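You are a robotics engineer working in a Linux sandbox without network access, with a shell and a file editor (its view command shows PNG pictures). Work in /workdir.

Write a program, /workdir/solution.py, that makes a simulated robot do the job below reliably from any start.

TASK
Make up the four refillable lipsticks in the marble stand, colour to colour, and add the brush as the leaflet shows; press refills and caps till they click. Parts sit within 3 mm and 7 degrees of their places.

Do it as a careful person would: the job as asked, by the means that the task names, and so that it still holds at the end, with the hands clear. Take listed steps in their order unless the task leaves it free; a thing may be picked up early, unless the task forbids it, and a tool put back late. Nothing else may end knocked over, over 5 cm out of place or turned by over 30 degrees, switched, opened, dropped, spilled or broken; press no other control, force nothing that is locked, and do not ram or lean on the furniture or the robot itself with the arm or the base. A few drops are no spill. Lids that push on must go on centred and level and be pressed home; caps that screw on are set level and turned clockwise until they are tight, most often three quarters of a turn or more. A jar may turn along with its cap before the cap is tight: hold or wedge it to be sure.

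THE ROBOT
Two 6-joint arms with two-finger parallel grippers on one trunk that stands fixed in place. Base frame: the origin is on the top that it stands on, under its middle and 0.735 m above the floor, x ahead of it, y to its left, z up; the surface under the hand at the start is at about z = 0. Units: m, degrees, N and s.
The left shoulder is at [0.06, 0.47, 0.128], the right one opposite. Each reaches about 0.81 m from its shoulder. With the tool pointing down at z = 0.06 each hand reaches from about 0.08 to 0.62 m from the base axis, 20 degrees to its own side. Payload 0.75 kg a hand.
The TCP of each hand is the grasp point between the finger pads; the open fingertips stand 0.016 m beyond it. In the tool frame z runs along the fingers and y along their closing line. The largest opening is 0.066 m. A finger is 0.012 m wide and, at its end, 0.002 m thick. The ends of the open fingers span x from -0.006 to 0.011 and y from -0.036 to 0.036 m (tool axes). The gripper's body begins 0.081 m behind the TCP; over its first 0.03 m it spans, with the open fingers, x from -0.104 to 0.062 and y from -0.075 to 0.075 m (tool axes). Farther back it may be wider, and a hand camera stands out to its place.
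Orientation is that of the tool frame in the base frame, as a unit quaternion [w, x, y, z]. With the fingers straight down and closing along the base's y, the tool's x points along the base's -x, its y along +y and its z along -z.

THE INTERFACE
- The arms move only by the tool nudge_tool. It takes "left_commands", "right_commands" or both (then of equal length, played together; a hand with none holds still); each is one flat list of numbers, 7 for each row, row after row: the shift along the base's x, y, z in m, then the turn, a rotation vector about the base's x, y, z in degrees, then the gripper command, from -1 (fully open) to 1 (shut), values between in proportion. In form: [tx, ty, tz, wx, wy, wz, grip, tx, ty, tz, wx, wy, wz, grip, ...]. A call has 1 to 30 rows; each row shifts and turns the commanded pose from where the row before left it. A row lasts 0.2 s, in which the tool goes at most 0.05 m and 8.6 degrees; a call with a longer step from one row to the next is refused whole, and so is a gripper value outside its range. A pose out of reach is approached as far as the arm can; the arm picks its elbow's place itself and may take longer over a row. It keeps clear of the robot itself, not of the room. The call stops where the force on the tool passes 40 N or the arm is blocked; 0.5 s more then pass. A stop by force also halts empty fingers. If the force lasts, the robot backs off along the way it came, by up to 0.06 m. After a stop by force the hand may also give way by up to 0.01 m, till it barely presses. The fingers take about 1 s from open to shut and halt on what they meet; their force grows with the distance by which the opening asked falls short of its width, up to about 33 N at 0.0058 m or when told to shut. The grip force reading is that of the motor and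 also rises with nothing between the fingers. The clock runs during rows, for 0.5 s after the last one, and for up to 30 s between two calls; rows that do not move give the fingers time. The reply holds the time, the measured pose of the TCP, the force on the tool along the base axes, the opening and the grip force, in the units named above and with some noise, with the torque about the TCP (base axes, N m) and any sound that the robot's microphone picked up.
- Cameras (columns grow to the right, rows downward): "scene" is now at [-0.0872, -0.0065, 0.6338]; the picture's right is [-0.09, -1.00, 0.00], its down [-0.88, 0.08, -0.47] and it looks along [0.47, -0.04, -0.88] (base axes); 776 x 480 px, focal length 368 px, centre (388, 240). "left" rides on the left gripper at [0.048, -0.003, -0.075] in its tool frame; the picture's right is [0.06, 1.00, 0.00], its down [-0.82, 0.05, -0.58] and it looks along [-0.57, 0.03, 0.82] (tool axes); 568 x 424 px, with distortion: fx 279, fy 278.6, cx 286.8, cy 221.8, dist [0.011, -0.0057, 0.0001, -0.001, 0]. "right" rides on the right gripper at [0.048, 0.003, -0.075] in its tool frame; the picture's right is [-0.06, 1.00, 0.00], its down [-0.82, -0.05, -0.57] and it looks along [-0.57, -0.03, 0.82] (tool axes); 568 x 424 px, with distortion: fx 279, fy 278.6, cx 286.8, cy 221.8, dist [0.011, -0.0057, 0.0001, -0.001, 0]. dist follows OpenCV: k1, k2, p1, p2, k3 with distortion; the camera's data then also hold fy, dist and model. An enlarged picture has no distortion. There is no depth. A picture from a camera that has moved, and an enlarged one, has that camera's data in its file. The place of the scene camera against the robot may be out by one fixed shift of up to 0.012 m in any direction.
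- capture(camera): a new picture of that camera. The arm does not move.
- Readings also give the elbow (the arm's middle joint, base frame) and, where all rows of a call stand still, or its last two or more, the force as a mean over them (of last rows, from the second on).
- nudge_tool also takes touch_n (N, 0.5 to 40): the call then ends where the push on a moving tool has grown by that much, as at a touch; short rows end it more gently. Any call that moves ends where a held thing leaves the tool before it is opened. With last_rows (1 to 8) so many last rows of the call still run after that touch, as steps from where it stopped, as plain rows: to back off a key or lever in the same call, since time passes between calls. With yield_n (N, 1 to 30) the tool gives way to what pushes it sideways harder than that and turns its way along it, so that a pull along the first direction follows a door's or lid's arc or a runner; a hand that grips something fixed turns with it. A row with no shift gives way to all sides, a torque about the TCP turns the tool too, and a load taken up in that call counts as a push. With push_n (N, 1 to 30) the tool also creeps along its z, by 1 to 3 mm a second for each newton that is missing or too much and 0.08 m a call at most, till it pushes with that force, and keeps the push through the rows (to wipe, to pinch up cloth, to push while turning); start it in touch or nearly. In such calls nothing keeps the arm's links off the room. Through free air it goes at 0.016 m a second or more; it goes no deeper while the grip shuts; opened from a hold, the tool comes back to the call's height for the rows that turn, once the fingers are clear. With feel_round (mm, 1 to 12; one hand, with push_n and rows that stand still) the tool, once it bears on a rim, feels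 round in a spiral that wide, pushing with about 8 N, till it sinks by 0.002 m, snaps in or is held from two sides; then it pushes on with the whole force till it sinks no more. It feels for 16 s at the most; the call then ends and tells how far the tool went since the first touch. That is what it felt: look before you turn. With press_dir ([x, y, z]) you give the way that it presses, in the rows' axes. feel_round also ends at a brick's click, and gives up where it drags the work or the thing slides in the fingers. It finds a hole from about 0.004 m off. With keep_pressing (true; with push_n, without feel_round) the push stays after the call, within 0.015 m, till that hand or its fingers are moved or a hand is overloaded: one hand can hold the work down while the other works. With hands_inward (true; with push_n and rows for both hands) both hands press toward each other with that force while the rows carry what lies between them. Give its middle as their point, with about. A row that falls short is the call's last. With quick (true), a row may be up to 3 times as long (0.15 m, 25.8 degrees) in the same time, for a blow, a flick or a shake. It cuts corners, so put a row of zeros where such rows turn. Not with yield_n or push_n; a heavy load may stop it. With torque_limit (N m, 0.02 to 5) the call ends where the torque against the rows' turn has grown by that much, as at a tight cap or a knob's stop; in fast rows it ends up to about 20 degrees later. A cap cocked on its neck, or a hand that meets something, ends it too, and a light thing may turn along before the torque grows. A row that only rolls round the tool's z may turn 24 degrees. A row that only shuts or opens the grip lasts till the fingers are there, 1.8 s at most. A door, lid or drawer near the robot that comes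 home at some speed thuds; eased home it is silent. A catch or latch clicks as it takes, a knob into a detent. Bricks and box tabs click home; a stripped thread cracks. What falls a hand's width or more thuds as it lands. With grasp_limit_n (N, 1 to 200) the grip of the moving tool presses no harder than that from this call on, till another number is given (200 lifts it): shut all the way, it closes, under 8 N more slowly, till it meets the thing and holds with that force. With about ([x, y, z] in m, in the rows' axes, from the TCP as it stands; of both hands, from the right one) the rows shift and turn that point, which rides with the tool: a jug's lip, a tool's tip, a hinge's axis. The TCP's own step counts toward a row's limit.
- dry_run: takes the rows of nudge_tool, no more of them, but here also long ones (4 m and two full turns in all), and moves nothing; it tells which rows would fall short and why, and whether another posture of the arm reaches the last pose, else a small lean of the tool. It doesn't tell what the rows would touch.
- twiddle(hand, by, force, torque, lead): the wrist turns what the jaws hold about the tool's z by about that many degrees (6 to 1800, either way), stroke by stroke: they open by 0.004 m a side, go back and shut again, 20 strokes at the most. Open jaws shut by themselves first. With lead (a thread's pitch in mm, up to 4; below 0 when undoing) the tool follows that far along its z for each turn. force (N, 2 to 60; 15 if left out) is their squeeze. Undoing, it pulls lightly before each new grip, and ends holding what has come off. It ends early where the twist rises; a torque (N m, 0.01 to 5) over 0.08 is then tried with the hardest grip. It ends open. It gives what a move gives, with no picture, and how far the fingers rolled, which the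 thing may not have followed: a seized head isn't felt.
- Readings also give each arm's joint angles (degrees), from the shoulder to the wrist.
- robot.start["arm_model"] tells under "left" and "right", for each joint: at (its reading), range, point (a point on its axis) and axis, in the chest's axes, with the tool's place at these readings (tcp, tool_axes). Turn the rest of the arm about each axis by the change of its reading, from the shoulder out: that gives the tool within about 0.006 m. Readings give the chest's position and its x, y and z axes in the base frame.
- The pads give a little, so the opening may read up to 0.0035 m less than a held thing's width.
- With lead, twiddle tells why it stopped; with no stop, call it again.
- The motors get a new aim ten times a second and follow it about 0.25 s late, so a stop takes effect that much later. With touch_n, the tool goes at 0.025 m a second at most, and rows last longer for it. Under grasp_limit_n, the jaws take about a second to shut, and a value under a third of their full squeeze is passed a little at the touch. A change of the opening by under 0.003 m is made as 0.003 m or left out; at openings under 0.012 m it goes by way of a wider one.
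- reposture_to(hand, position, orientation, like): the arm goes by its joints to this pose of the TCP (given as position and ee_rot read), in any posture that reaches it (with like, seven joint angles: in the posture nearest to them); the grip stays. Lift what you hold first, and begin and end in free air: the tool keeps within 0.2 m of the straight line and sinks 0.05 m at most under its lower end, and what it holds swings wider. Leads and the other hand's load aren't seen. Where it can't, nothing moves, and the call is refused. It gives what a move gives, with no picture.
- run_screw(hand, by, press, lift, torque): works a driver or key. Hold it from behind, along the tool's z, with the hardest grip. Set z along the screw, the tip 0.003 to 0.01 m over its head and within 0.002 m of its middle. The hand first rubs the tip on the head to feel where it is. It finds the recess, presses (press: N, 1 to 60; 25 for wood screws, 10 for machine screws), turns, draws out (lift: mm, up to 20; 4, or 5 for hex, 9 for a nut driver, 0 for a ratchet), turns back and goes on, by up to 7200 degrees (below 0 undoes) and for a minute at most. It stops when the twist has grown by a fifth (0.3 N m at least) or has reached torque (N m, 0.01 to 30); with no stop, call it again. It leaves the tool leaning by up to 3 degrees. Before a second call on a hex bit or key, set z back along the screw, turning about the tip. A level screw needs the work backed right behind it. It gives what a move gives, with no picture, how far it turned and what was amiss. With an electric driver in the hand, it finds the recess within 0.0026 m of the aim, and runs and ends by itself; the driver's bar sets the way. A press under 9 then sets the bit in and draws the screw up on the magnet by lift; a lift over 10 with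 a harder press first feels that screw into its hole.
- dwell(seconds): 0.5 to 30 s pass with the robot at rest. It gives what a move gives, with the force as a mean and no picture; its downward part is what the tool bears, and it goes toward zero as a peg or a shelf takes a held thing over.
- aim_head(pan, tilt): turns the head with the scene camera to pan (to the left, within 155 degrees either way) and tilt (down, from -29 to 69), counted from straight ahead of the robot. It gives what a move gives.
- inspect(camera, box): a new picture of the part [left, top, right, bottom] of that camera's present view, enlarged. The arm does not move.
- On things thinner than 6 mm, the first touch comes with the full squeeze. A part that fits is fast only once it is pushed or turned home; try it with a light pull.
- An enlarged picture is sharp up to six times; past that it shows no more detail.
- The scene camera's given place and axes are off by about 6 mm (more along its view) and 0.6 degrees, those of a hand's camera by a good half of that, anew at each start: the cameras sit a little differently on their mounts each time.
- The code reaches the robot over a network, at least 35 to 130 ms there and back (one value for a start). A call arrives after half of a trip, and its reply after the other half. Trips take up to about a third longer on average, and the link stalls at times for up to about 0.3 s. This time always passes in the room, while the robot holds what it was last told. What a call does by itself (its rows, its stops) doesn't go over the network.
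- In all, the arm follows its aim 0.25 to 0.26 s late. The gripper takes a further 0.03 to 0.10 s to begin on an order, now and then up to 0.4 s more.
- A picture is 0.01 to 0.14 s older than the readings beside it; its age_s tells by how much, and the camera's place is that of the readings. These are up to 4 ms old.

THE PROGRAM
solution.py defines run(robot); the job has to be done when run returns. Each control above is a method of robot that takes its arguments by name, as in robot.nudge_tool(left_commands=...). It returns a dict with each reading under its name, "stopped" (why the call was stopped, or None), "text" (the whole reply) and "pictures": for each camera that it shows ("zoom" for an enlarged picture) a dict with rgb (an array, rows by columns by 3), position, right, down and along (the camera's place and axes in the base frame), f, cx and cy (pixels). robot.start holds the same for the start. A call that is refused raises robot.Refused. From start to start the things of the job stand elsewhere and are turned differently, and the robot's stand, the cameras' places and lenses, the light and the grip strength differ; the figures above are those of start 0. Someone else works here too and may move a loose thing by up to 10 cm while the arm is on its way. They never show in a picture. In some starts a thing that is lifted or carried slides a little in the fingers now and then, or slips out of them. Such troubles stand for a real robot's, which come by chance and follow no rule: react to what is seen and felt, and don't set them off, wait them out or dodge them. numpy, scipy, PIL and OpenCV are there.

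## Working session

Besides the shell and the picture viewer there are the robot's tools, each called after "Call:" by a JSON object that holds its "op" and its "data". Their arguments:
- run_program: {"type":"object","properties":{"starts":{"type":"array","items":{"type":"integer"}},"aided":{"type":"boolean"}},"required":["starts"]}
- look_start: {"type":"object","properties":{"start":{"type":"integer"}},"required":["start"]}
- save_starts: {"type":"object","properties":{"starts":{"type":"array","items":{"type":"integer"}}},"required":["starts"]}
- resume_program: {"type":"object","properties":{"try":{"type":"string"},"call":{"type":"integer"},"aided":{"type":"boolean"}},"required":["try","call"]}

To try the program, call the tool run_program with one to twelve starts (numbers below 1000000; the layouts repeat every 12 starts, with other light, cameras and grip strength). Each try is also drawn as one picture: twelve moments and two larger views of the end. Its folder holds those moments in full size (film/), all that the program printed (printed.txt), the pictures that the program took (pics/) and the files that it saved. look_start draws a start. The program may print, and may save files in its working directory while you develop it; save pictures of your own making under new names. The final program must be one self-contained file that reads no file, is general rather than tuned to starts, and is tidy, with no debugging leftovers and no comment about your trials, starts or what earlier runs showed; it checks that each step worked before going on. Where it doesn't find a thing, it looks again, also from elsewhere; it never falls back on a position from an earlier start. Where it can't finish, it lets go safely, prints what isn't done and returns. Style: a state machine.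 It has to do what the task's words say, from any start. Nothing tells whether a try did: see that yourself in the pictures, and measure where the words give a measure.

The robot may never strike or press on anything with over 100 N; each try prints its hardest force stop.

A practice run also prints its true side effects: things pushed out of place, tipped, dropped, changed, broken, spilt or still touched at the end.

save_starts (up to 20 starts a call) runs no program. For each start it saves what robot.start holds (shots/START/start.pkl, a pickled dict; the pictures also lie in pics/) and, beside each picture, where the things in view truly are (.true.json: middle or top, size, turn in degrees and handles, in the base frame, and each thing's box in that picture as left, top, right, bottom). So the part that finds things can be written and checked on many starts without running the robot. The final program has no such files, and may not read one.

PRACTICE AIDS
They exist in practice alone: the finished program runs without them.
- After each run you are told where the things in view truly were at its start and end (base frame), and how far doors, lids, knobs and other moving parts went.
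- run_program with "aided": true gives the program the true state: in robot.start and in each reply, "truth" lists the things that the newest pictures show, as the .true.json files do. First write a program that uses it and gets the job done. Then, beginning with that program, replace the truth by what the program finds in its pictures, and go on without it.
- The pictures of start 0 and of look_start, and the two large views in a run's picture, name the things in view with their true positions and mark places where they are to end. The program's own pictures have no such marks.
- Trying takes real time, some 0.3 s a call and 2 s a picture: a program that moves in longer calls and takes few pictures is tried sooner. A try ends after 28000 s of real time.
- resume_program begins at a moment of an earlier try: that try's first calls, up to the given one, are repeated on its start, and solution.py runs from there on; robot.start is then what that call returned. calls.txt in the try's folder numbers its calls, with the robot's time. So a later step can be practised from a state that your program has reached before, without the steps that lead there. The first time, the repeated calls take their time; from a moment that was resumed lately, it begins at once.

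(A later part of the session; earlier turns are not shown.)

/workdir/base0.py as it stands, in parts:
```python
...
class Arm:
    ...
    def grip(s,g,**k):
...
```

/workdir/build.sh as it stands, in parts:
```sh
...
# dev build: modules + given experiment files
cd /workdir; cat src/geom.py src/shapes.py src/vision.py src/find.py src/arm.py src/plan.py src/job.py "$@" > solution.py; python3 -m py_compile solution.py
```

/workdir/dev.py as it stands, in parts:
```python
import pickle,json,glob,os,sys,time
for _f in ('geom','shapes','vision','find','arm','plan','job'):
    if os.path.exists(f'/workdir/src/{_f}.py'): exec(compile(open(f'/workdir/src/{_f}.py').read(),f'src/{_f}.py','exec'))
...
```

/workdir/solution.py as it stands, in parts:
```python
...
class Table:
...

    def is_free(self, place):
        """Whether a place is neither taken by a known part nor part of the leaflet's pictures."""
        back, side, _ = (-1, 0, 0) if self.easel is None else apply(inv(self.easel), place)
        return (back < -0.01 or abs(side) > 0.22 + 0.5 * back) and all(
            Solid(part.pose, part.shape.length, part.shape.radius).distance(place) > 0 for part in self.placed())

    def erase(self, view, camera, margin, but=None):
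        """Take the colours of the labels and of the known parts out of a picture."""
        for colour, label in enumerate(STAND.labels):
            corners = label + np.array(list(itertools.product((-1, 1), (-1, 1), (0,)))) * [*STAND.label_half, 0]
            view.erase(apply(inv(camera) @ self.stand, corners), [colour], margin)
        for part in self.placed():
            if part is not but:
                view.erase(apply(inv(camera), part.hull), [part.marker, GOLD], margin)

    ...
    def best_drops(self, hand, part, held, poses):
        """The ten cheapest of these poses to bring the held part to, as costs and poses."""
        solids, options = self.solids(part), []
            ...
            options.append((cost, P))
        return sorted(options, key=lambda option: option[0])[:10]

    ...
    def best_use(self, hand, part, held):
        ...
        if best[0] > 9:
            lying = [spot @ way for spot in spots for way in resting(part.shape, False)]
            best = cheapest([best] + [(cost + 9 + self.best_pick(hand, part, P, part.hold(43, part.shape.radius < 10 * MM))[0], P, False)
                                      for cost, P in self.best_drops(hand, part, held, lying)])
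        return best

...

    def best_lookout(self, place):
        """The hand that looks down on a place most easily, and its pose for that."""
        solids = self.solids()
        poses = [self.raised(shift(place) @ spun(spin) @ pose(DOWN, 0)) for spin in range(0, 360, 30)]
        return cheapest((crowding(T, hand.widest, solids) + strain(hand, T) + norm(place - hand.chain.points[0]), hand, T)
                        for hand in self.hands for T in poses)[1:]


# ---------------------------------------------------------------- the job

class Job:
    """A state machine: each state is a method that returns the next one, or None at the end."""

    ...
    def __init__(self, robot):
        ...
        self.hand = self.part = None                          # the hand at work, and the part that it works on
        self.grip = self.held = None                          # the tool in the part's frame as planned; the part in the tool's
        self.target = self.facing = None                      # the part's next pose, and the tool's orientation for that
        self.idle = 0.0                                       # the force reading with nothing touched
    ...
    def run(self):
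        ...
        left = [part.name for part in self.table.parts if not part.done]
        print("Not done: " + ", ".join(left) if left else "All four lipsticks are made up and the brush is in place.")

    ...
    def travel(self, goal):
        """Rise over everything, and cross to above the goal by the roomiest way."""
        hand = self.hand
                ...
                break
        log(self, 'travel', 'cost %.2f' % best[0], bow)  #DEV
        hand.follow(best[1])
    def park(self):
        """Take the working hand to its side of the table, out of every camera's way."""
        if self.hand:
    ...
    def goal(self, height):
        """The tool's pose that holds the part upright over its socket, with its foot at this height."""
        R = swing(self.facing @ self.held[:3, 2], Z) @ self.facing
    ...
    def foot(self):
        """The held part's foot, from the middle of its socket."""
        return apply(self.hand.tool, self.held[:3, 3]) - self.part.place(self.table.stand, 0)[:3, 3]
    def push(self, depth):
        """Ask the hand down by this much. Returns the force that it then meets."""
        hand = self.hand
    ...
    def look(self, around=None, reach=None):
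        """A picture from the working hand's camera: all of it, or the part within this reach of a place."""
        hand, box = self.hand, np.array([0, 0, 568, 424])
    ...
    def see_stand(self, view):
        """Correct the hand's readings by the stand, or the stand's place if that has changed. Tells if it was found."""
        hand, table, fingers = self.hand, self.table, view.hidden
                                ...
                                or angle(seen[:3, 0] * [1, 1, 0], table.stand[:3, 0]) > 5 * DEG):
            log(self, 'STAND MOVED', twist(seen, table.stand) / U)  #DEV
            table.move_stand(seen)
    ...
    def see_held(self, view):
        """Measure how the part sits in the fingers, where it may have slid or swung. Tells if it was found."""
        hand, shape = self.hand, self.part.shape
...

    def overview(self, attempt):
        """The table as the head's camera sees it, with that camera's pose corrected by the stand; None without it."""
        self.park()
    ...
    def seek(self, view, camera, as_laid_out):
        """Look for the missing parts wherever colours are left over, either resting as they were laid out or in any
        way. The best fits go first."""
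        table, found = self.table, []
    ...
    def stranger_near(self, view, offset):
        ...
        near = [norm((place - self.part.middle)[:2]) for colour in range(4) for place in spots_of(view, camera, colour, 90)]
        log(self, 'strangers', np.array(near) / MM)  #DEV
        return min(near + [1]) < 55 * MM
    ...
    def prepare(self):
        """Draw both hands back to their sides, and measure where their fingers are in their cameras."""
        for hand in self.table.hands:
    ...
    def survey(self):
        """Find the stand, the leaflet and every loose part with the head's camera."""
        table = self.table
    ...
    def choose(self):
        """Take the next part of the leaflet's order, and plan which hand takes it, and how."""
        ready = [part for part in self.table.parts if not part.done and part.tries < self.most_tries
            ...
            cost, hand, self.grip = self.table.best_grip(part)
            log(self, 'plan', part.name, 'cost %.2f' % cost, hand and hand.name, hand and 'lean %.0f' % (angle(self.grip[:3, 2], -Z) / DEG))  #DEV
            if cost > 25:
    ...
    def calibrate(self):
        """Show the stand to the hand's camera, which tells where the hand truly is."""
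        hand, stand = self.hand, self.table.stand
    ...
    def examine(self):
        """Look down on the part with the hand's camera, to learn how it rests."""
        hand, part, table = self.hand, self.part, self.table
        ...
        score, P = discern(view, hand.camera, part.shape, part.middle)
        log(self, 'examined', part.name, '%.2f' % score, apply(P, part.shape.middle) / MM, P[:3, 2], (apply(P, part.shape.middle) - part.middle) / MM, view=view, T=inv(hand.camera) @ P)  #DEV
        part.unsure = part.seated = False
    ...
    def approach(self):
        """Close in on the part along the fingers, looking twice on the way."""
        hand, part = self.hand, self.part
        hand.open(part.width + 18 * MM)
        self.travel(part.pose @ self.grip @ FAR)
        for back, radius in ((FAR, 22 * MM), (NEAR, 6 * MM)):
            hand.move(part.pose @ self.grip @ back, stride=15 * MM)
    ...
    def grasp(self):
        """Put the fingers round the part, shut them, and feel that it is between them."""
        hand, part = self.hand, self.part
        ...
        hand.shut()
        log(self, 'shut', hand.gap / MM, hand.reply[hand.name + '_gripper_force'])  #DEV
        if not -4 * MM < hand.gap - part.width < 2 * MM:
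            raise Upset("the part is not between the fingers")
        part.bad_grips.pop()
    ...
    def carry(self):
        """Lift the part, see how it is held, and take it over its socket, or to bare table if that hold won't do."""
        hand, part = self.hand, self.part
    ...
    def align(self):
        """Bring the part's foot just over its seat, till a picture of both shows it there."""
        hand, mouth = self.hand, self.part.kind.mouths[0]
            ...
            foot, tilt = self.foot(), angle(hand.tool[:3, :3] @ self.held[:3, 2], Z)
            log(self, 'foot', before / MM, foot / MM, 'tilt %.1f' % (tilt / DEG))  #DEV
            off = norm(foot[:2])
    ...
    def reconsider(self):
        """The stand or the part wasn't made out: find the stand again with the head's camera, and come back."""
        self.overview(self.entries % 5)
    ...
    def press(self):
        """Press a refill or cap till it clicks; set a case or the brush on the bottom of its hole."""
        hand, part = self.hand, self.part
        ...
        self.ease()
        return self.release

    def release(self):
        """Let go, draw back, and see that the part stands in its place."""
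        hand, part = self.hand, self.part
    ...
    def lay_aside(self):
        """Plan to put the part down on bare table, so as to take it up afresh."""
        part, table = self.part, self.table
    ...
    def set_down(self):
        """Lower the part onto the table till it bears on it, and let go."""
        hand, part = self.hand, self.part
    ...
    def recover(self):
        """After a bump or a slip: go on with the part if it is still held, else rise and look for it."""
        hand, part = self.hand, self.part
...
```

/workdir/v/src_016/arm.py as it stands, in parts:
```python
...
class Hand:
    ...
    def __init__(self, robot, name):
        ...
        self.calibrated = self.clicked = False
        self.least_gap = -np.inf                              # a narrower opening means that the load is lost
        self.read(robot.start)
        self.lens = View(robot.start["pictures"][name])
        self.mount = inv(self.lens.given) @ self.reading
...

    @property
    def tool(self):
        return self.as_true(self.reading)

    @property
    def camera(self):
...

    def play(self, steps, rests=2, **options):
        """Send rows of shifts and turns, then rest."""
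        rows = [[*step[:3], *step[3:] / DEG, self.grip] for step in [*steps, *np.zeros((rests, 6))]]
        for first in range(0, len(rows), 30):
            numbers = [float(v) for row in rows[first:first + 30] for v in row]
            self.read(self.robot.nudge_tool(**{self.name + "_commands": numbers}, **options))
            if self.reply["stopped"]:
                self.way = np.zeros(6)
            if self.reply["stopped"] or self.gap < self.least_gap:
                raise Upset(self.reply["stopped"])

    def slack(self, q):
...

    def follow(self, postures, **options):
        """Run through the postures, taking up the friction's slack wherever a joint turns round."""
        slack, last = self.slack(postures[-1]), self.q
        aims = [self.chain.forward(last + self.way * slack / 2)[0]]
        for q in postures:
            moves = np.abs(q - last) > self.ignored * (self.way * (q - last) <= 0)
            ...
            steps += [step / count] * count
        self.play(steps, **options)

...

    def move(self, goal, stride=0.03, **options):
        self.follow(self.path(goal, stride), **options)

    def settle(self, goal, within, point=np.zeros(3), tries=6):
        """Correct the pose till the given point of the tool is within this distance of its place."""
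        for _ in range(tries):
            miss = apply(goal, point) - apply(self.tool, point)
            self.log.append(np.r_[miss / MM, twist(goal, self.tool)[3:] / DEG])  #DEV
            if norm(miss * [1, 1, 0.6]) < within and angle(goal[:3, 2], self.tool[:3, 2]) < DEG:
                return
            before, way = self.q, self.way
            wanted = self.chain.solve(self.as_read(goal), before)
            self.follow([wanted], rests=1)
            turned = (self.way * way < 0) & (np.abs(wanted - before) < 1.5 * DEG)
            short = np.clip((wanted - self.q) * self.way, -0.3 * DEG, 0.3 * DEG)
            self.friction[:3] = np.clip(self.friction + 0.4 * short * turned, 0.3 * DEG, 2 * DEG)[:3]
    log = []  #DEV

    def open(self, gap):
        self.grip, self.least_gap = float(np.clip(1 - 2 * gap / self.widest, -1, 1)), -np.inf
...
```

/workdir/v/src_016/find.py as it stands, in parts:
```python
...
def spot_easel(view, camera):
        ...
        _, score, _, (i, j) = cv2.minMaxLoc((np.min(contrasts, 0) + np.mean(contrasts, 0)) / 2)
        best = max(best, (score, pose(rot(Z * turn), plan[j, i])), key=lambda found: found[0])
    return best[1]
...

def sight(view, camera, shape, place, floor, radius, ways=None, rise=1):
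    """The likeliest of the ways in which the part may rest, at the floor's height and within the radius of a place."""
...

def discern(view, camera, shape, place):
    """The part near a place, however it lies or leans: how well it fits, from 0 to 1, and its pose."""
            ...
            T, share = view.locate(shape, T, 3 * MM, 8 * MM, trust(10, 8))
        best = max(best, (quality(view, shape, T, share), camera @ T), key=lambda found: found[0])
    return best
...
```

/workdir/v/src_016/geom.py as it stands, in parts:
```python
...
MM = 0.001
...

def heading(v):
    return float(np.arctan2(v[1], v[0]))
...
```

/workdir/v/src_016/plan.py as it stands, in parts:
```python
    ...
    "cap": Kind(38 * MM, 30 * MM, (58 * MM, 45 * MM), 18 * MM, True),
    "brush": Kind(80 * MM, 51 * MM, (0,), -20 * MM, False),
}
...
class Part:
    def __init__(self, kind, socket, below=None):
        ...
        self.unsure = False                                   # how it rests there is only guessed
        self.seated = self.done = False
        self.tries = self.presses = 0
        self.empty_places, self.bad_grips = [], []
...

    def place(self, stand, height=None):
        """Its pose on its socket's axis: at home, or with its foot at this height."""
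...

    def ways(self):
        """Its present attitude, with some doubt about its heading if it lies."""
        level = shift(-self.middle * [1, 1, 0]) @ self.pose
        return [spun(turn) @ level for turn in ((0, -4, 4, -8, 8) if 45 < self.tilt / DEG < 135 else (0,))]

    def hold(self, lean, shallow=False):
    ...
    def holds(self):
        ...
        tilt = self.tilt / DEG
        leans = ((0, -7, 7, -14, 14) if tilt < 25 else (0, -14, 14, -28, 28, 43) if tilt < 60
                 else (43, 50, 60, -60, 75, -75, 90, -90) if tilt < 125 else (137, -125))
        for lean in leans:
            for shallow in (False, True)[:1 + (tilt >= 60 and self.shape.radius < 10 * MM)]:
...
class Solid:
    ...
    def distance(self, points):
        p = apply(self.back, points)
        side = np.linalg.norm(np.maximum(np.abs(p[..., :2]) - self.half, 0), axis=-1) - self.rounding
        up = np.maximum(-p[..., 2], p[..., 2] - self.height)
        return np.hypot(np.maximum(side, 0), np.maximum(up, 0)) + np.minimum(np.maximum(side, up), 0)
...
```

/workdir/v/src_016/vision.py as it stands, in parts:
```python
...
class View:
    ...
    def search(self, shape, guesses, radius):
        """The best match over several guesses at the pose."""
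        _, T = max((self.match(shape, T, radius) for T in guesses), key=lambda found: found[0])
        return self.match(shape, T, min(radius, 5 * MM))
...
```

```bash
cd /workdir && python3 - <<'E'
def sub(path, pairs):
    s=open(path).read()
    for a,b in pairs:
        assert s.count(a)==1,(path,a,s.count(a))
        s=s.replace(a,b)
    open(path,'w').write(s)

s=open('src/find.py').read()
a=s.index('def sight(');b=s.index('def discern(')
s=s[:a]+'''def laid(camera, shape, place, floor, ways):
    """Poses of a part that rests at the floor's height in each of these ways, in the line of sight through a place."""
    heights = [floor + apply(A, shape.middle)[2] for A in ways]
    return [shift(at_height(camera, place, height) + (floor - height) * Z) @ A for A, height in zip(ways, heights)]


def sight(view, camera, shape, guesses, radius, rise):
    """The likeliest pose within the radius of one of the guesses, whose heights are good to rise (mm), and its fit."""
    matches, weights = [], np.array([10.0, 10.0, rise]) ** -2
    for P in guesses:
        score, T = view.match(shape, inv(camera) @ P, radius)
        middle = apply(camera @ T, shape.middle)
        ray = middle - camera[:3, 3]
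        slide = (apply(P, shape.middle) - middle) @ (weights * ray) / (ray @ (weights * ray))
        matches.append((score + 0.05 * (P[2, 2] > 0.5), shift(slide * ray) @ camera @ T))
    matches.sort(key=lambda match: -match[0])
    return likeliest(refine(view, camera, shape, P, rise, 12) if score > 0.3 else (0, P) for score, P in matches[:3])


'''+s[b:]
s=s.replace("best = max(best, (quality(view, shape, T, share), camera @ T), key=lambda found: found[0])","best = likeliest([best, (quality(view, shape, T, share), camera @ T)])")
s=s.replace("best = max(best, (score, pose(rot(Z * turn), plan[j, i])), key=lambda found: found[0])","best = likeliest([best, (score, pose(rot(Z * turn), plan[j, i]))])")
open('src/find.py','w').write(s)

sub('src/geom.py',[('''def heading(v):''','''def likeliest(options):
    return max(options, key=lambda option: option[0])


def heading(v):''')])
sub('src/vision.py',[("_, T = max((self.match(shape, T, radius) for T in guesses), key=lambda found: found[0])","_, T = likeliest(self.match(shape, T, radius) for T in guesses)")])

sub('src/arm.py',[
("""        self.least_gap = -np.inf                              # a narrower opening means that the load is lost
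""","""        self.least_gap = -np.inf                              # a narrower opening means that the load is lost
        self.lag = self.last_lag = 0.0                        # how far the tool has fallen short of sinking as asked
"""),
("""        slack, last = self.slack(postures[-1]), self.q
""","""        slack, last = self.slack(postures[-1]), self.q
        self.lag = self.last_lag = 0.0
"""),
("""    def open(self, gap):""","""    def sink(self, depth):
        \"\"\"Ask the tool straight down. The wrist goes on only as the arm follows, so that a blocked tool doesn't stray.\"\"\"
        height, lag = self.reading[2, 3], self.lag
        step = self.chain.solve(self.as_read(shift(-depth * Z) @ self.tool), self.q) - self.q
        step[3:] *= 1 - self.last_lag / depth
        self.follow([self.q + step])
        self.last_lag = min(max(depth - height + self.reading[2, 3], -lag), depth)
        self.lag = lag + self.last_lag

    def ease(self):
        \"\"\"Take back what the arm was asked to sink beyond what stopped it.\"\"\"
        q = self.chain.solve(self.as_read(shift(self.lag * Z) @ self.tool), self.q)
        self.play([twist(self.chain.forward(np.r_[q[:3], self.q[3:]])[0], self.reading) / 4] * 4)
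        self.lag = self.last_lag = 0.0

    def feel_round(self, force):
        \"\"\"Bear down with this force and feel round in a small spiral for the opening.\"\"\"
        self.send(np.zeros((3, 6)), push_n=force, feel_round=4, press_dir=[float(v) for v in -self.skew[2]])
        self.way, self.lag, self.last_lag = np.zeros(6), 0.0, 0.0

    def open(self, gap):"""),
("""    def play(self, steps, rests=2, **options):
        \"\"\"Send rows of shifts and turns, then rest.\"\"\"
        rows = [[*step[:3], *step[3:] / DEG, self.grip] for step in [*steps, *np.zeros((rests, 6))]]
        for first in range(0, len(rows), 30):
            numbers = [float(v) for row in rows[first:first + 30] for v in row]
            self.read(self.robot.nudge_tool(**{self.name + "_commands": numbers}, **options))
            if self.reply["stopped"]:
                self.way = np.zeros(6)
            if self.reply["stopped"] or self.gap < self.least_gap:
                raise Upset(self.reply["stopped"])
""","""    def send(self, steps, **options):
        numbers = [float(v) for step in steps for v in (*step[:3], *step[3:] / DEG, self.grip)]
        self.read(self.robot.nudge_tool(**{self.name + "_commands": numbers}, **options))
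        if self.gap < self.least_gap:
            raise Upset("the part has left the fingers")

    def play(self, steps, rests=2):
        \"\"\"Send rows of shifts and turns, then rest.\"\"\"
        steps = [*steps, *np.zeros((rests, 6))]
        for first in range(0, len(steps), 30):
            self.send(steps[first:first + 30])
            if self.reply["stopped"]:
                self.way = np.zeros(6)
                raise Upset(self.reply["stopped"])
"""),
("def follow(self, postures, **options):","def follow(self, postures, rests=2):"),
("self.play(steps, **options)","self.play(steps, rests)"),
("""    def move(self, goal, stride=0.03, **options):
        self.follow(self.path(goal, stride), **options)""","""    def move(self, goal, stride=0.03):
        self.follow(self.path(goal, stride))"""),
("""    def settle(self, goal, within, point=np.zeros(3), tries=6):
        \"\"\"Correct the pose till the given point of the tool is within this distance of its place.\"\"\"
        for _ in range(tries):
            miss = apply(goal, point) - apply(self.tool, point)
            self.log.append(np.r_[miss / MM, twist(goal, self.tool)[3:] / DEG])  #DEV
            if norm(miss * [1, 1, 0.6]) < within and angle(goal[:3, 2], self.tool[:3, 2]) < DEG:
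                return
            before, way = self.q, self.way
            wanted = self.chain.solve(self.as_read(goal), before)
            self.follow([wanted], rests=1)
            turned = (self.way * way < 0) & (np.abs(wanted - before) < 1.5 * DEG)
            short = np.clip((wanted - self.q) * self.way, -0.3 * DEG, 0.3 * DEG)
            self.friction[:3] = np.clip(self.friction + 0.4 * short * turned, 0.3 * DEG, 2 * DEG)[:3]
    log = []  #DEV
""","""    def correct(self, goal):
        \"\"\"One small step onto the goal. How far the joints fall short of it tells their friction better.\"\"\"
        before, way = self.q, self.way
        wanted = self.chain.solve(self.as_read(goal), before)
        self.follow([wanted], rests=1)
        turned = (self.way * way < 0) & (np.abs(wanted - before) < 1.5 * DEG)
        short = np.clip((wanted - self.q) * self.way, -0.3 * DEG, 0.3 * DEG)
        self.friction[:3] = np.clip(self.friction + 0.3 * short * turned, 0.3 * DEG, 2 * DEG)[:3]

    def settle(self, goal, within, tries):
        \"\"\"Correct the pose till the TCP is within this distance of its place. Returns the distance that is left.\"\"\"
        for _ in range(tries):
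            if norm(twist(goal, self.tool)[:3] * [1, 1, 0.6]) < within and angle(goal[:3, 2], self.tool[:3, 2]) < DEG:
                break
            self.correct(goal)
        return norm(twist(goal, self.tool)[:3])
"""),
])

sub('src/plan.py',[
('"brush": Kind(80 * MM, 51 * MM,','"brush": Kind(80 * MM, 57 * MM,'),
("        self.seated = self.done = False\n","        self.seated = self.clicked = self.done = False\n"),
("""    def ways(self):
        \"\"\"Its present attitude, with some doubt about its heading if it lies.\"\"\"
        level = shift(-self.middle * [1, 1, 0]) @ self.pose
        return [spun(turn) @ level for turn in ((0, -4, 4, -8, 8) if 45 < self.tilt / DEG < 135 else (0,))]
""","""    def turned(self, turn):
        return nudged(self.pose, np.r_[0, 0, 0, turn * Z], self.middle)

    def guesses(self):
        \"\"\"Its present pose, with some doubt about its heading if it lies.\"\"\"
        return [self.turned(turn * DEG) for turn in ((0, -4, 4, -8, 8) if self.lies else (0,))]

    def shift_to(self, P):
        \"\"\"Take over the place of pose P, and its heading if the part lies, but keep the tilt.\"\"\"
        turn = self.lies * (heading(P[:3, 2]) - heading(self.pose[:3, 2]))
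        self.pose = shift(apply(P, self.shape.middle) - self.middle) @ self.turned(turn)
"""),
("""    def place(self, stand, height=None):""","""    @property
    def lies(self):
        return 45 < self.tilt / DEG < 135

    def place(self, stand, height=None):"""),
("""        leans = ((0, -7, 7, -14, 14) if tilt < 25 else (0, -14, 14, -28, 28, 43) if tilt < 60
                 else (43, 50, 60, -60, 75, -75, 90, -90) if tilt < 125 else (137, -125))
""","""        sideways = (55, 60, 90, -90) if self.is_brush else (43, 50, 60, -60, 75, -75, 90, -90)
        leans = ((0, -7, 7, -14, 14) if tilt < 25 else (0, -14, 14, -28, 28, 43) if tilt < 60
                 else sideways if tilt < 125 else (137, -125))
"""),
("""        side = np.linalg.norm(np.maximum(np.abs(p[..., :2]) - self.half, 0), axis=-1) - self.rounding
""","""        beyond = np.abs(p[..., :2]) - self.half
        side = np.linalg.norm(np.maximum(beyond, 0), axis=-1) + np.minimum(beyond.max(-1), 0) - self.rounding
"""),
])

sub('src/job.py',[
("""    def is_free(self, place):
        \"\"\"Whether a place is neither taken by a known part nor part of the leaflet's pictures.\"\"\"""","""    def is_free(self, place, room=0.0):
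        \"\"\"Whether a place is neither within this room of a known part nor part of the leaflet's pictures.\"\"\""""),
("part.shape.radius).distance(place) > 0 for part","part.shape.radius).distance(place) > room for part"),
("""    def erase(self, view, camera, margin, but=None):
        \"\"\"Take the colours of the labels and of the known parts out of a picture.\"\"\"""","""    def erase(self, view, camera, margin, also=(), but=None):
        \"\"\"Take the colours of the labels and of the known parts out of a picture, and there also these others.\"\"\""""),
("[*STAND.label_half, 0]\n            view.erase(apply(inv(camera) @ self.stand, corners), [colour], margin)","[*STAND.label_half, 0]\n            view.erase(apply(inv(camera) @ self.stand, corners), [colour, *also], margin)"),
("[part.marker, GOLD], margin)","[part.marker, GOLD, *also], margin)"),
("The ten cheapest of","The twelve cheapest of"),("[0])[:10]","[0])[:12]"),
("""self.best_pick(hand, part, P, part.hold(43, part.shape.radius < 10 * MM))[0], P, False)
                                      for cost, P in self.best_drops(hand, part, held, lying)])""","""self.best_pick(hand, part, P, regrip)[0], P, False)
                                      for cost, P in self.best_drops(hand, part, held, lying)])"""),
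("""            lying = [spot @ way for spot in spots for way in resting(part.shape, False)]
""","""            lying = [spot @ way for spot in spots for way in resting(part.shape, False)]
            regrip = part.hold(55 if part.is_brush else 43, part.shape.radius < 10 * MM)
"""),
("""    def best_lookout(self, place):
        \"\"\"The hand that looks down on a place most easily, and its pose for that.\"\"\"
        solids = self.solids()
        poses = [self.raised(shift(place) @ spun(spin) @ pose(DOWN, 0)) for spin in range(0, 360, 30)]
        return cheapest((crowding(T, hand.widest, solids) + strain(hand, T) + norm(place - hand.chain.points[0]), hand, T)
                        for hand in self.hands for T in poses)[1:]
""","""    def best_lookout(self, part):
        \"\"\"The hand that looks down on a part most easily, a long one lying across its picture, and its pose for that.\"\"\"
        solids, over = self.solids(), shift(part.middle + (0.06 + 0.5 * part.shape.length) * Z)
        poses = [self.raised(over @ spun(spin) @ pose(DOWN, 0)) for spin in range(0, 360, 30)]
        return cheapest((crowding(T, hand.widest, solids) + strain(hand, T) + norm(part.middle - hand.chain.points[0])
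                         + 2 * part.is_brush * (T[:3, 0] @ part.pose[:3, 2]) ** 2, hand, T)
                        for hand in self.hands for T in poses)[1:]
"""),
])
s=open('src/job.py').read()
a=s.index('# ---------------------------------------------------------------- the job')
open('src/table.py','w').write(s[:a].rstrip()+'\n')
E
cat > src/job.py <<'E'


# ---------------------------------------------------------------- the job

class Job:
    """A state machine: each state is a method that returns the next one, or None at the end."""

    most_tries, most_entries, most_upsets = 9, 5, 20
    hardest_press = 33

    def __init__(self, robot):
        self.robot = robot
        self.table = Table([Hand(robot, name) for name in ("left", "right")])
        self.hand = self.part = None                          # the hand at work, and the part that it works on
        self.grip = self.held = None                          # the tool in the part's frame as planned; the part in the tool's
        self.target = self.facing = None                      # the part's next pose, and the tool's orientation for that
        self.idle = 0.0                                       # the force reading with nothing touched
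        self.surveys = self.upsets = self.entries = self.inspections = 0
        self.felt = False

    def run(self):
        state = self.prepare
        while state:
            log(self, state.__name__)  #DEV
            try:
                state = state()
            except (Upset, self.robot.Refused) as upset:
                log(self, 'UPSET', upset)  #DEV
                print(f"{state.__name__}: {upset}")
                self.upsets += 1
                state = self.recover if self.upsets < self.most_upsets + 3 else None
        self.report()

    def report(self):
        parts = self.table.parts
        left = [part.name for part in parts if not part.done]
        silent = [part.name for part in parts if part.done and part.kind.clicks and not part.clicked]
        if left:
            print("Not done: " + ", ".join(left))
        if silent:
            print("In place and pressed, but no click was heard: " + ", ".join(silent))
        if not left and not silent:
            print("All four lipsticks are made up and the brush is in place.")

    # ------------------------------------------------------------ moving

    def load(self):
        return None if self.held is None else apply(self.held, self.part.shape.hull)

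    def travel(self, goal):
        """Rise over everything, and cross to above the goal by the roomiest way."""
        hand = self.hand
        up, over = self.table.raised(hand.tool, self.load()), self.table.raised(goal, self.load())
        if up[2, 3] > hand.tool[2, 3] + 3 * MM:
            hand.move(up)
        solids, best = self.table.solids(), (np.inf, None)
        for bow in (0 * X, 0.04 * X, 0.04 * Z, -0.04 * X, 0.08 * X, 0.06 * (X + Z)):
            path = hand.path(over, bow=bow)
            cost = max(crowding(hand.as_true(hand.chain.forward(q)[0]), hand.gap, solids)
                       + shortfall(q[2], 20 * DEG, 35 * DEG) for q in path) + norm(bow)
            best = cheapest([best, (cost, path)])
            if cost < 0.15:
                break
        log(self, 'travel', 'cost %.2f' % best[0], bow)  #DEV
        hand.follow(best[1])

    def park(self):
        """Take the working hand to its side of the table, out of every camera's way."""
        if self.hand:
            self.travel(pose(DOWN, [0.24, 0.4 * np.sign(self.hand.chain.points[0, 1]), 0.22]))

    def take_up(self, hand):
        if hand is not self.hand:
            self.park()
            self.hand = hand

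    def goal(self, height):
        """The tool's pose that holds the part upright over its socket, with its foot at this height."""
        R = swing(self.facing @ self.held[:3, 2], Z) @ self.facing
        return pose(R, self.part.place(self.table.stand, height)[:3, 3] - R @ self.held[:3, 3])

    def foot(self):
        """The held part's foot, from the middle of its socket."""
        return apply(self.hand.tool, self.held[:3, 3]) - self.part.place(self.table.stand, 0)[:3, 3]

    def push(self, depth):
        """Ask the hand down by this much. Returns the force that it then meets."""
        hand = self.hand
        hand.sink(depth)
        self.idle = min(self.idle, hand.force[2])
        log(self, 'push', self.foot() / MM, hand.force, '%.1f' % (hand.force[2] - self.idle), 'lag %.1f' % (hand.lag / MM), hand.clicked)  #DEV
        return hand.force[2] - self.idle

    def let_go(self):
        self.hand.open(self.part.width + 10 * MM)
        self.held = None
        self.hand.move(self.hand.tool @ shift(-40 * MM * Z), stride=10 * MM)

    # ------------------------------------------------------------ looking

    def look(self, around=None, reach=None):
        """A picture from the working hand's camera: all of it, or the part within this reach of a place."""
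        hand, box = self.hand, np.array([0, 0, 568, 424])
        if around is not None:
            middle = apply(inv(hand.camera), around)
            half = np.clip(reach * hand.lens.f / middle[2] / 212, 0.2, 1) * box[2:] / 2
            centre = np.clip(hand.lens.project(middle), half, box[2:] - half)
            box = np.r_[centre - half, centre + half]
        view = hand.look([int(v) for v in box])
        view.hide(apply(hand.mount, hull) for hull in Fingers(hand.gap + 2 * MM).hulls)
        return view

    def see_stand(self, view):
        """Correct the hand's readings by the stand, or the stand's place if that has changed. Tells if it was found."""
        hand, table, fingers = self.hand, self.table, view.hidden
        view.hide(table.blockers(hand, hand.tool, hand.gap + 2 * MM, self.load()))
        T, score = find_stand(view, inv(hand.camera) @ table.stand, 40 * MM)
        log(self, 'stand', '%.2f' % score, view=view, T=T)  #DEV
        view.hidden = fingers
        if score < 0.35:
            return False
        seen, near = hand.camera @ T, apply(inv(table.stand), hand.tool[:3, 3]) * [1, 1, 0]
        if hand.calibrated and (norm((apply(seen, near) - apply(table.stand, near))[:2]) > 15 * MM
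                                or angle(seen[:3, 0] * [1, 1, 0], table.stand[:3, 0]) > 7 * DEG):
            log(self, 'STAND MOVED', twist(seen, table.stand) / U)  #DEV
            table.move_stand(seen)
        hand.locate(table.stand @ inv(T))
        return True

    def see_held(self, view):
        """Measure how the part sits in the fingers, where it may have slid or swung. Tells if it was found."""
        hand, shape, frame = self.hand, self.part.shape, self.hand.mount[:3, :3]

        def fitted(T):
            for _ in range(4):
                start, (T, share) = T, view.locate(shape, T, 3 * MM, 6 * MM, trust([5, 1, 5], [1, 3, 1], frame))
                if norm(twist(T, start)[:3]) < 0.7 * MM:
                    break
            return share, T

        before = hand.mount @ self.held
        share, T = fitted(before)
        if share < 0.8:
            pads = apply(hand.mount, 8 * MM * Z)
            starts = [nudged(before, np.r_[-slide * before[:3, 2], turn * DEG * frame[:, 1]], pads)
                      for slide in np.arange(-10, 21, 10) * MM for turn in range(-40, 41, 8)]
            starts.sort(key=lambda start: -view.match(shape, start, 3 * MM)[0])
            share, T = likeliest([(share, T)] + [(share - 0.05, T) for share, T in map(fitted, starts[:4])])
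        log(self, 'held', '%.2f' % share, twist(inv(hand.mount) @ T, self.held) / U, view=view, T=T)  #DEV
        if share > 0.4:
            self.held = inv(hand.mount) @ T
        return share > 0.4

    def see_seated(self, view, camera, part):
        """Whether the part stands in its seat."""
        ground, home = view.ground, part.place(self.table.stand)
        view.ground = inv(camera) @ part.place(self.table.stand, 0 if part.below is None else KINDS["refill"].mouths[0])
        score, P = refine(view, camera, part.shape, home, 1.5, 3)
        miss = apply(P, part.shape.middle) - apply(home, part.shape.middle)
        log(self, 'check', part.name, '%.2f' % score, twist(P, home) / U, view=view, T=inv(camera) @ P)  #DEV
        view.ground = ground
        return score > 0.45 and norm(miss[:2]) < 3.5 * MM and miss[2] < 4 * MM and angle(P[:3, 2], Z) < 7 * DEG

    def see_loose(self, view, radius):
        """Follow the part to where the hand's camera shows it. Tells if it is there, and no other of its colour."""
        part, camera = self.part, self.hand.camera
        score, P = sight(view, camera, part.shape, part.guesses(), radius, 5)
        log(self, 'part', '%.2f' % score, twist(P, part.pose) / U, view=view, T=inv(camera) @ P)  #DEV
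        rivals = [other.shape for other in self.table.parts if other.marker == part.marker and other is not part
                  and not other.seated and score < 0.6 and part.tilt < 5 * DEG]
        if score < 0.4 or any(sight(view, camera, shape, [P], 15 * MM, 5)[0] > score + 0.12 for shape in rivals):
            return False
        part.shift_to(P)
        return True

    def stranger_near(self, view, camera):
        """Whether a part that wasn't there before stands close to the wanted one."""
        self.table.erase(view, camera, 9 * MM, also=range(4))
        near = [norm((place - self.part.middle)[:2]) for colour in range(4) for place in spots_of(view, camera, colour, 90)]
        if min(near + [1]) < 0.08: log(self, 'strangers', np.array(near) / MM)  #DEV
        return min(near + [1]) < 55 * MM

    def overview(self, attempt):
        """The table as the head's camera sees it, with that camera's pose corrected by the stand; None without it."""
        self.park()
        pan, tilt = ((0, 67), (12, 60), (-12, 69), (35, 62), (-35, 62))[attempt]
        self.robot.aim_head(pan=pan, tilt=tilt)
        picture = stitch([self.robot.inspect(camera="scene", box=[left, top, left + 323, top + 200])["pictures"]["zoom"]
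                          for top in (40, 238) for left in (66, 387)])
        view = View(picture)
        stand = spot_stand(view, view.given)
        log(self, 'overview', stand is not None and np.r_[stand[:3, 3] / MM, heading(stand[:3, 0]) / DEG])  #DEV
        if stand is None:
            return None, None
        self.table.move_stand(stand)
        return View(picture, marble_white(view, inv(view.given) @ stand)), shift((STAND.height - stand[2, 3]) * Z) @ view.given

    def seek(self, view, camera, as_laid_out):
        """Look for the missing parts wherever colours are left over, either resting as they were laid out or in any
        way. The best fits go first."""
        table, found = self.table, []
        table.erase(view, camera, 1.5 * MM)
        for part in table.parts:
            for place in spots_of(view, camera, part.marker) if part.pose is None else []:
                if table.is_free(place):
                    floor = STAND.height if table.on_stand(place) else RESTS if as_laid_out and part.is_brush else FLOOR
                    ways = [np.eye(4)] if as_laid_out and not part.is_brush else attitudes(part.shape)
                    score, P = sight(view, camera, part.shape, laid(camera, part.shape, place, floor, ways),
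                                     0.35 * part.shape.length + 10 * MM, 1)
                    found.append((score * 0.6 ** sum(norm((place - empty)[:2]) < 0.03 for empty in part.empty_places), P, part))
        for score, P, part in sorted(found, key=lambda fit: -fit[0]):
            if (score > (0.45 if as_laid_out else 0.2) and part.pose is None
                    and table.is_free(apply(P, part.shape.middle), 0.7 * part.shape.radius)):
                part.pose, part.unsure = levelled(P), self.surveys > 0 or not as_laid_out
                log(self, 'found', part.name, '%.2f' % score, part.middle / MM, P[:3, 2], as_laid_out)  #DEV

    # ------------------------------------------------------------ states

    def prepare(self):
        """Draw both hands back to their sides, and measure where their fingers are in their cameras."""
        for hand in self.table.hands:
            self.hand = hand
            hand.move(pose(DOWN, [0.22, hand.tool[1, 3], 0.24]))
            self.park()
            for turn in (0, 30, -30, 60):
                if turn:
                    hand.move(pose(rot(Z * turn * DEG) @ DOWN, hand.tool[:3, 3]))
                mount, share = find_fingers(hand.look((130, 100, 430, 324)), hand.mount, hand.gap)
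                log(self, 'fingers', '%.2f' % share, twist(mount, hand.mount) / U)  #DEV
                if share > 0.7:
                    hand.mount = mount
                    break
        return self.survey

    def survey(self):
        """Find the stand, the leaflet and every loose part with the head's camera."""
        table = self.table
        unchecked = [part for part in table.placed() if not part.seated and not part.unsure]
        for attempt in range(5):
            view, camera = self.overview(attempt)
            if view is None:
                continue
            if table.easel is None:
                table.easel = spot_easel(view, camera)
            while unchecked:
                part = unchecked.pop()
                score, P = sight(view, camera, part.shape, part.guesses(), 15 * MM, 1)
                part.shift_to(P)
                if score < 0.45:
                    part.pose = None
                    log(self, 'gone', part.name, '%.2f' % score)  #DEV
            self.seek(view, camera, True)
            if self.surveys > 0 or attempt > 0:
                self.seek(view, camera, False)
            if len(table.placed()) == len(table.parts) or self.part and self.part.pose is not None:
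                break
        self.surveys += 1
        return self.finish if table.stand is None else self.choose

    def choose(self):
        """Take the next part of the leaflet's order, and plan which hand takes it, and how."""
        ready = [part for part in self.table.parts if not part.done and part.tries < self.most_tries
                 and (part.below is None or part.below.done)]
        if not ready:
            return self.inspect
        part = self.part = ready[0]
        if part.pose is None:
            part.tries += 2
            return self.survey
        if part.unsure:
            hand, self.target = self.table.best_lookout(part)
        else:
            part.tries += 1
            cost, hand, self.grip = self.table.best_grip(part)
            log(self, 'plan', part.name, 'cost %.2f' % cost, hand and hand.name, hand and 'lean %.0f' % (angle(self.grip[:3, 2], -Z) / DEG))  #DEV
            if cost > 25:
                part.unsure, part.tries = True, part.tries + 1
                return self.choose
        self.take_up(hand)
        return self.calibrate if not hand.calibrated else self.examine if part.unsure else self.approach

    def calibrate(self):
        """Show the stand to the hand's camera, which tells where the hand truly is."""
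        hand, stand = self.hand, self.table.stand
        self.travel(pose(rot(Z * np.pi / 2) @ stand[:3, :3] @ DOWN, stand[:3, 3] + 0.1 * Z))
        view = self.look()
        if not self.see_stand(view):
            self.part.tries += 1
            return self.survey
        hand.white, hand.calibrated = marble_white(view, inv(hand.camera) @ stand), True
        return self.examine if self.part.unsure else self.approach

    def examine(self):
        """Look down on the part with the hand's camera, to learn how it rests."""
        hand, part, table = self.hand, self.part, self.table
        on_stand, shape = table.on_stand(part.middle), part.shape
        hand.open(hand.widest)
        self.travel(self.target)
        if on_stand:
            self.see_stand(self.look())
        view = self.look(part.middle, 0.5 * shape.length + 30 * MM)
        part.unsure, part.seated = False, on_stand and self.see_seated(view, hand.camera, part)
        if part.seated:
            part.seat(table.stand)
            return self.choose
        if on_stand:
            view.ground = inv(hand.camera) @ table.stand
        guesses = laid(hand.camera, shape, part.middle, STAND.height if on_stand else FLOOR, attitudes(shape))
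        score, P = sight(view, hand.camera, shape, guesses, 25 * MM, 6)
        log(self, 'resting', part.name, '%.2f' % score, apply(P, shape.middle) / MM, P[:3, 2], (apply(P, shape.middle) - part.middle) / MM, view=view, T=inv(hand.camera) @ P)  #DEV
        if score < 0.6 or on_stand:
            score, P = likeliest([(score + 0.06, P), discern(view, hand.camera, shape, part.middle)])
            log(self, 'examined', part.name, '%.2f' % score, apply(P, shape.middle) / MM, P[:3, 2], (apply(P, shape.middle) - part.middle) / MM, view=view, T=inv(hand.camera) @ P)  #DEV
        if score < 0.45:
            part.empty_places.append(part.middle)
            part.pose, part.tries = None, part.tries + 1
            return self.survey
        part.pose, part.clicked, part.presses = levelled(P), False, 0
        return self.choose

    def approach(self):
        """Close in on the part along the fingers, looking twice on the way."""
        hand, part = self.hand, self.part
        hand.open(part.width + 18 * MM)
        self.travel(part.pose @ self.grip @ FAR)
        for back, radius in ((FAR, 22 * MM), (NEAR, 7 * MM)):
            hand.move(part.pose @ self.grip @ back, stride=15 * MM)
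            view, before = self.look(), part.pose
            if not (self.see_stand(view) if part.seated else self.see_loose(view, radius)):
                part.pose, part.unsure = (before, True) if part.seated else (None, False)
                return self.survey
            if back is FAR and part.tries == 1:
                found, part.pose = part.pose, before
                if self.stranger_near(view, shift(before[:3, 3] - found[:3, 3]) @ hand.camera):
                    return self.survey
                part.pose = found
        return self.grasp

    def grasp(self):
        """Put the fingers round the part, shut them, and feel that it is between them."""
        hand, part = self.hand, self.part
        goal = part.pose @ self.grip
        part.bad_grips.append(goal)
        hand.move(goal @ shift(-3 * MM * Z), stride=6 * MM)
        if hand.settle(goal, 1.5 * MM, 4) > 6 * MM:
            raise Upset("the fingers don't get round the part")
        log(self, 'at', twist(hand.tool, goal) / U)  #DEV
        self.idle, held = hand.force[2], inv(hand.tool) @ part.pose
        hand.shut()
        log(self, 'shut', '%.1f' % (hand.gap / MM), hand.reply[hand.name + '_gripper_force'])  #DEV
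        if not -4 * MM < hand.gap - part.width < 2 * MM:
            raise Upset("the part is not between the fingers")
        part.bad_grips.pop()
        held = pose(swing(held[:3, 2], held[:3, 2] * [1, 0, 1]) @ held[:3, :3], held[:3, 3] * [1, 0, 1])
        self.held, hand.least_gap = held @ spun(heading(held[1, :3]) / DEG - 90), part.shape.radius
        hand.clicked, self.entries = False, 0
        return self.press if part.seated else self.carry

    def carry(self):
        """Lift the part, see how it is held, and take it over its socket, or to bare table if that hold won't do."""
        hand, part = self.hand, self.part
        part.pose, part.seated = None, False
        hand.move(shift(12 * MM * Z) @ hand.tool, stride=6 * MM)
        hand.move(self.table.raised(hand.tool, self.load()))
        self.see_held(self.look())
        cost, self.target, home = self.table.best_use(hand, part, self.held)
        self.facing = (self.target @ inv(self.held))[:3, :3]
        log(self, 'use', 'cost %.2f' % cost, home)  #DEV
        if not home:
            return self.set_down
        self.travel(self.goal(part.kind.mouths[0] + 20 * MM))
        log(self, 'over', hand.q / DEG)  #DEV
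        return self.align

    def align(self):
        """Bring the part's foot just over its seat, till a picture of both shows it there."""
        hand, mouth = self.hand, self.part.kind.mouths[0]
        for _ in range(6):
            view, before = self.look(), self.foot()
            if not (self.see_held(view) and self.see_stand(view)):
                return self.reconsider
            foot, tilt = self.foot(), angle(hand.tool[:3, :3] @ self.held[:3, 2], Z)
            log(self, 'foot', before / MM, foot / MM, 'tilt %.1f' % (tilt / DEG))  #DEV
            if norm(foot[:2]) < 3 * MM and foot[2] < mouth + 11 * MM and tilt < 2 * DEG:
                return self.aim
            if norm(foot[:2]) > 20 * MM or tilt > 10 * DEG:
                break
            hand.move(self.goal(mouth + 10 * MM), stride=10 * MM)
            hand.settle(self.goal(mouth + 7 * MM), 1.5 * MM, 2)
        return self.withdraw

    def aim(self):
        """Creep down to the seat's mouth, correcting sideways whenever the foot strays from over it."""
        hand, mouth, sinking = self.hand, self.part.kind.mouths[-1], False
        self.idle, self.felt = hand.force[2], False
        for step in range(24):
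            foot = self.foot()
            above = foot[2] - mouth
            if norm(foot[:2]) > (0.9 + 0.03 * step + 0.06 * max(above / MM - 5, 0)) * MM and above > -MM:
                hand.correct(self.goal(max(foot[2] - 3 * MM, mouth + 4 * MM)))
                log(self, 'corrected', self.foot() / MM)  #DEV
                sinking = False
            elif sinking and above < 2.5 * MM:
                break
            else:
                sinking = True
                if self.push(np.clip(above - 2 * MM, 1.5 * MM, 7 * MM)) > 8 and hand.lag > 3 * MM and above > 6 * MM:
                    return self.back_out
        return self.lower

    def lower(self):
        """Let the part down into its seat in short steps."""
        hand, kind = self.hand, self.part.kind
        for _ in range(20):
            left = self.foot()[2] - kind.home
            if left < 4 * MM or hand.clicked:
                return self.press
            if self.push(np.clip(left - 2 * MM, 3 * MM, 6 * MM)) > 9:
                break
        if self.foot()[2] < (kind.mouths[-1] + kind.home) / 2:
            return self.press
        log(self, 'BLOCKED')  #DEV
        return self.back_out if self.felt else self.feel

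    def feel(self):
        """The foot bears on a rim: feel round for the opening."""
        hand, height = self.hand, self.foot()[2]
        hand.ease()
        hand.feel_round(9)
        self.felt = True
        log(self, 'felt', self.foot() / MM, hand.force)  #DEV
        return self.lower if self.foot()[2] < height - 1.5 * MM else self.back_out

    def back_out(self):
        """Draw the part out of its seat's mouth to aim anew, or lay it aside in the end."""
        self.hand.ease()
        self.hand.move(shift((self.part.kind.mouths[0] + 10 * MM - self.foot()[2]) * Z) @ self.hand.tool, stride=5 * MM)
        self.entries += 1
        return self.align if self.entries < self.most_entries else self.lay_aside

    def withdraw(self):
        """Begin again from well above the stand, or lay the part aside in the end."""
        self.entries += 1
        return self.carry if self.entries < self.most_entries and self.upsets < self.most_upsets else self.lay_aside

    def reconsider(self):
        """The stand or the part wasn't made out: find the stand again with the head's camera, and come back."""
        self.overview(self.entries % 5)
        return self.withdraw

    def press(self):
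        """Press a refill or cap till it clicks; set a case or the brush on the bottom of its hole."""
        hand, part = self.hand, self.part
        force = hand.force[2] - self.idle
        for _ in range(24):
            if (hand.clicked or force > (self.hardest_press if part.kind.clicks else 5) or hand.force[2] > 35
                    or self.foot()[2] < part.kind.home - 8 * MM):
                break
            force = self.push((3 if force < 25 else 2) * MM)
        log(self, 'pressed', part.name, '%.1f' % force, hand.clicked)  #DEV
        hand.ease()
        log(self, 'ease', self.foot() / MM, hand.force)  #DEV
        if part.below is not None and force < 5 and not hand.clicked:
            part.below.done, part.below.unsure = False, True
            return self.lay_aside
        part.presses, part.clicked = part.presses + 1, hand.clicked
        return self.release

    def release(self):
        """Let go, draw back, and see that the part stands in its place."""
        hand, part = self.hand, self.part
        part.seat(self.table.stand)
        self.let_go()
        view = self.look()
        self.see_stand(view)
        if not self.see_seated(view, hand.camera, part) and not part.clicked:
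            part.done, part.unsure = False, True
        return self.choose

    def lay_aside(self):
        """Plan to put the part down on bare table, so as to take it up afresh."""
        part, table = self.part, self.table
        self.hand.move(table.raised(self.hand.tool, self.load()), stride=10 * MM)
        poses = [shift(spot) @ spun(spin) @ way for spot in apply(table.stand, SPARE) for spin in range(0, 360, 30)
                 for way in resting(part.shape, not part.is_brush)]
        self.target = table.best_drops(self.hand, part, self.held, poses)[0][1]
        part.pose, part.seated, part.tries = None, False, part.tries + 1
        return self.set_down

    def set_down(self):
        """Lower the part onto the table till it bears on it, and let go."""
        hand, part = self.hand, self.part
        self.travel(self.target @ inv(self.held))
        self.see_held(self.look())
        goal = shift(10 * MM * Z) @ self.target @ inv(self.held)
        hand.move(goal, stride=15 * MM)
        hand.settle(goal, 3 * MM, 2)
        self.idle = hand.force[2]
        for _ in range(12):
            if self.push(3 * MM) > 4 and hand.lag > 3 * MM:
                break
        hand.ease()
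        part.pose, part.unsure = self.target, True
        self.let_go()
        return self.choose

    def recover(self):
        """After a bump or a slip: go on with the part if it is still held, else rise and look for it."""
        hand, part = self.hand, self.part
        if part is None:
            return self.prepare
        if self.held is not None and hand.gap > hand.least_gap:
            return self.release if hand.clicked or part.seated else self.withdraw
        if self.held is not None:
            part.pose, part.seated, part.done = None, False, False
        self.held, hand.least_gap = None, -np.inf
        if hand.grip > 0.99 and hand.gap > MM:
            hand.open(hand.gap + 10 * MM)
        hand.move(hand.tool @ shift(-30 * MM * Z), stride=10 * MM)
        part.unsure = not part.done
        return self.survey if self.upsets < self.most_upsets else self.finish

    def inspect(self):
        """See from the head that the caps and the brush stand in their places; go back to any that doesn't."""
        self.inspections += 1
        view, camera = self.overview(self.inspections - 1)
        doubtful = [part for part in self.table.parts[8:] if part.done and not (view and self.see_seated(view, camera, part))]
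        if not doubtful or self.inspections > 2:
            return self.finish
        for part in doubtful:
            part.done, part.unsure = False, True
        return self.choose

    def finish(self):
        self.park()


def run(robot):
    Job(robot).run()
E
python3 - <<'E'
s=open('/workdir/src/plan.py').read()
s=s.replace("""    def turned(self, turn):""","""    def seat(self, stand):
        \"\"\"Note that it stands in its seat. If it has to click, it is done once it has, or has been pressed three times.\"\"\"
        self.seated, self.pose = True, self.place(stand)
        self.done = self.clicked or self.presses > 2 or not self.kind.clicks

    def turned(self, turn):""")
open('/workdir/src/plan.py','w').write(s)
s=open('/workdir/src/job.py').read()
s=s.replace("""        part.presses, part.clicked = part.presses + 1, hand.clicked
        return self.release""","""        return self.release""").replace("""        hand, part = self.hand, self.part
        part.seat(self.table.stand)
        self.let_go()""","""        hand, part = self.hand, self.part
        part.presses, part.clicked = part.presses + 1, hand.clicked
        part.seat(self.table.stand)
        self.let_go()""")
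open('/workdir/src/job.py','w').write(s)
E
sed -i 's#src/plan.py src/job.py#src/plan.py src/table.py src/job.py#' build.sh; sed -i "s/'plan','job'/'plan','table','job'/" dev.py
export OMP_NUM_THREADS=1; python3 t.py 0 1 10 | tr '|' '\n' | grep -E "bru|^[0-9]|FAIL|SPARE"
```

```text
0 25s cas3 l l-7 c0.5 
 bru4 r l55 c2.4 [  28.  -13.  157.   68.   29. -111.] [  96.   -1.  146. -106.   36.  -41.] c2 0.1
1 24s cas3 l l-7 c0.6 
 bru4 r l55 c2.3 [  23.   -8.  152.   63.   35. -116.] [109.   4. 140. -81.  52. -45.] c2 0.1
10 26s cas3 l l-7 c0.6 
 bru4 r l55 c2.5 [  39.  -16.  160.   67.   30. -111.] [ 100.   -2.  149. -101.   40.  -42.] c2 0.1
```

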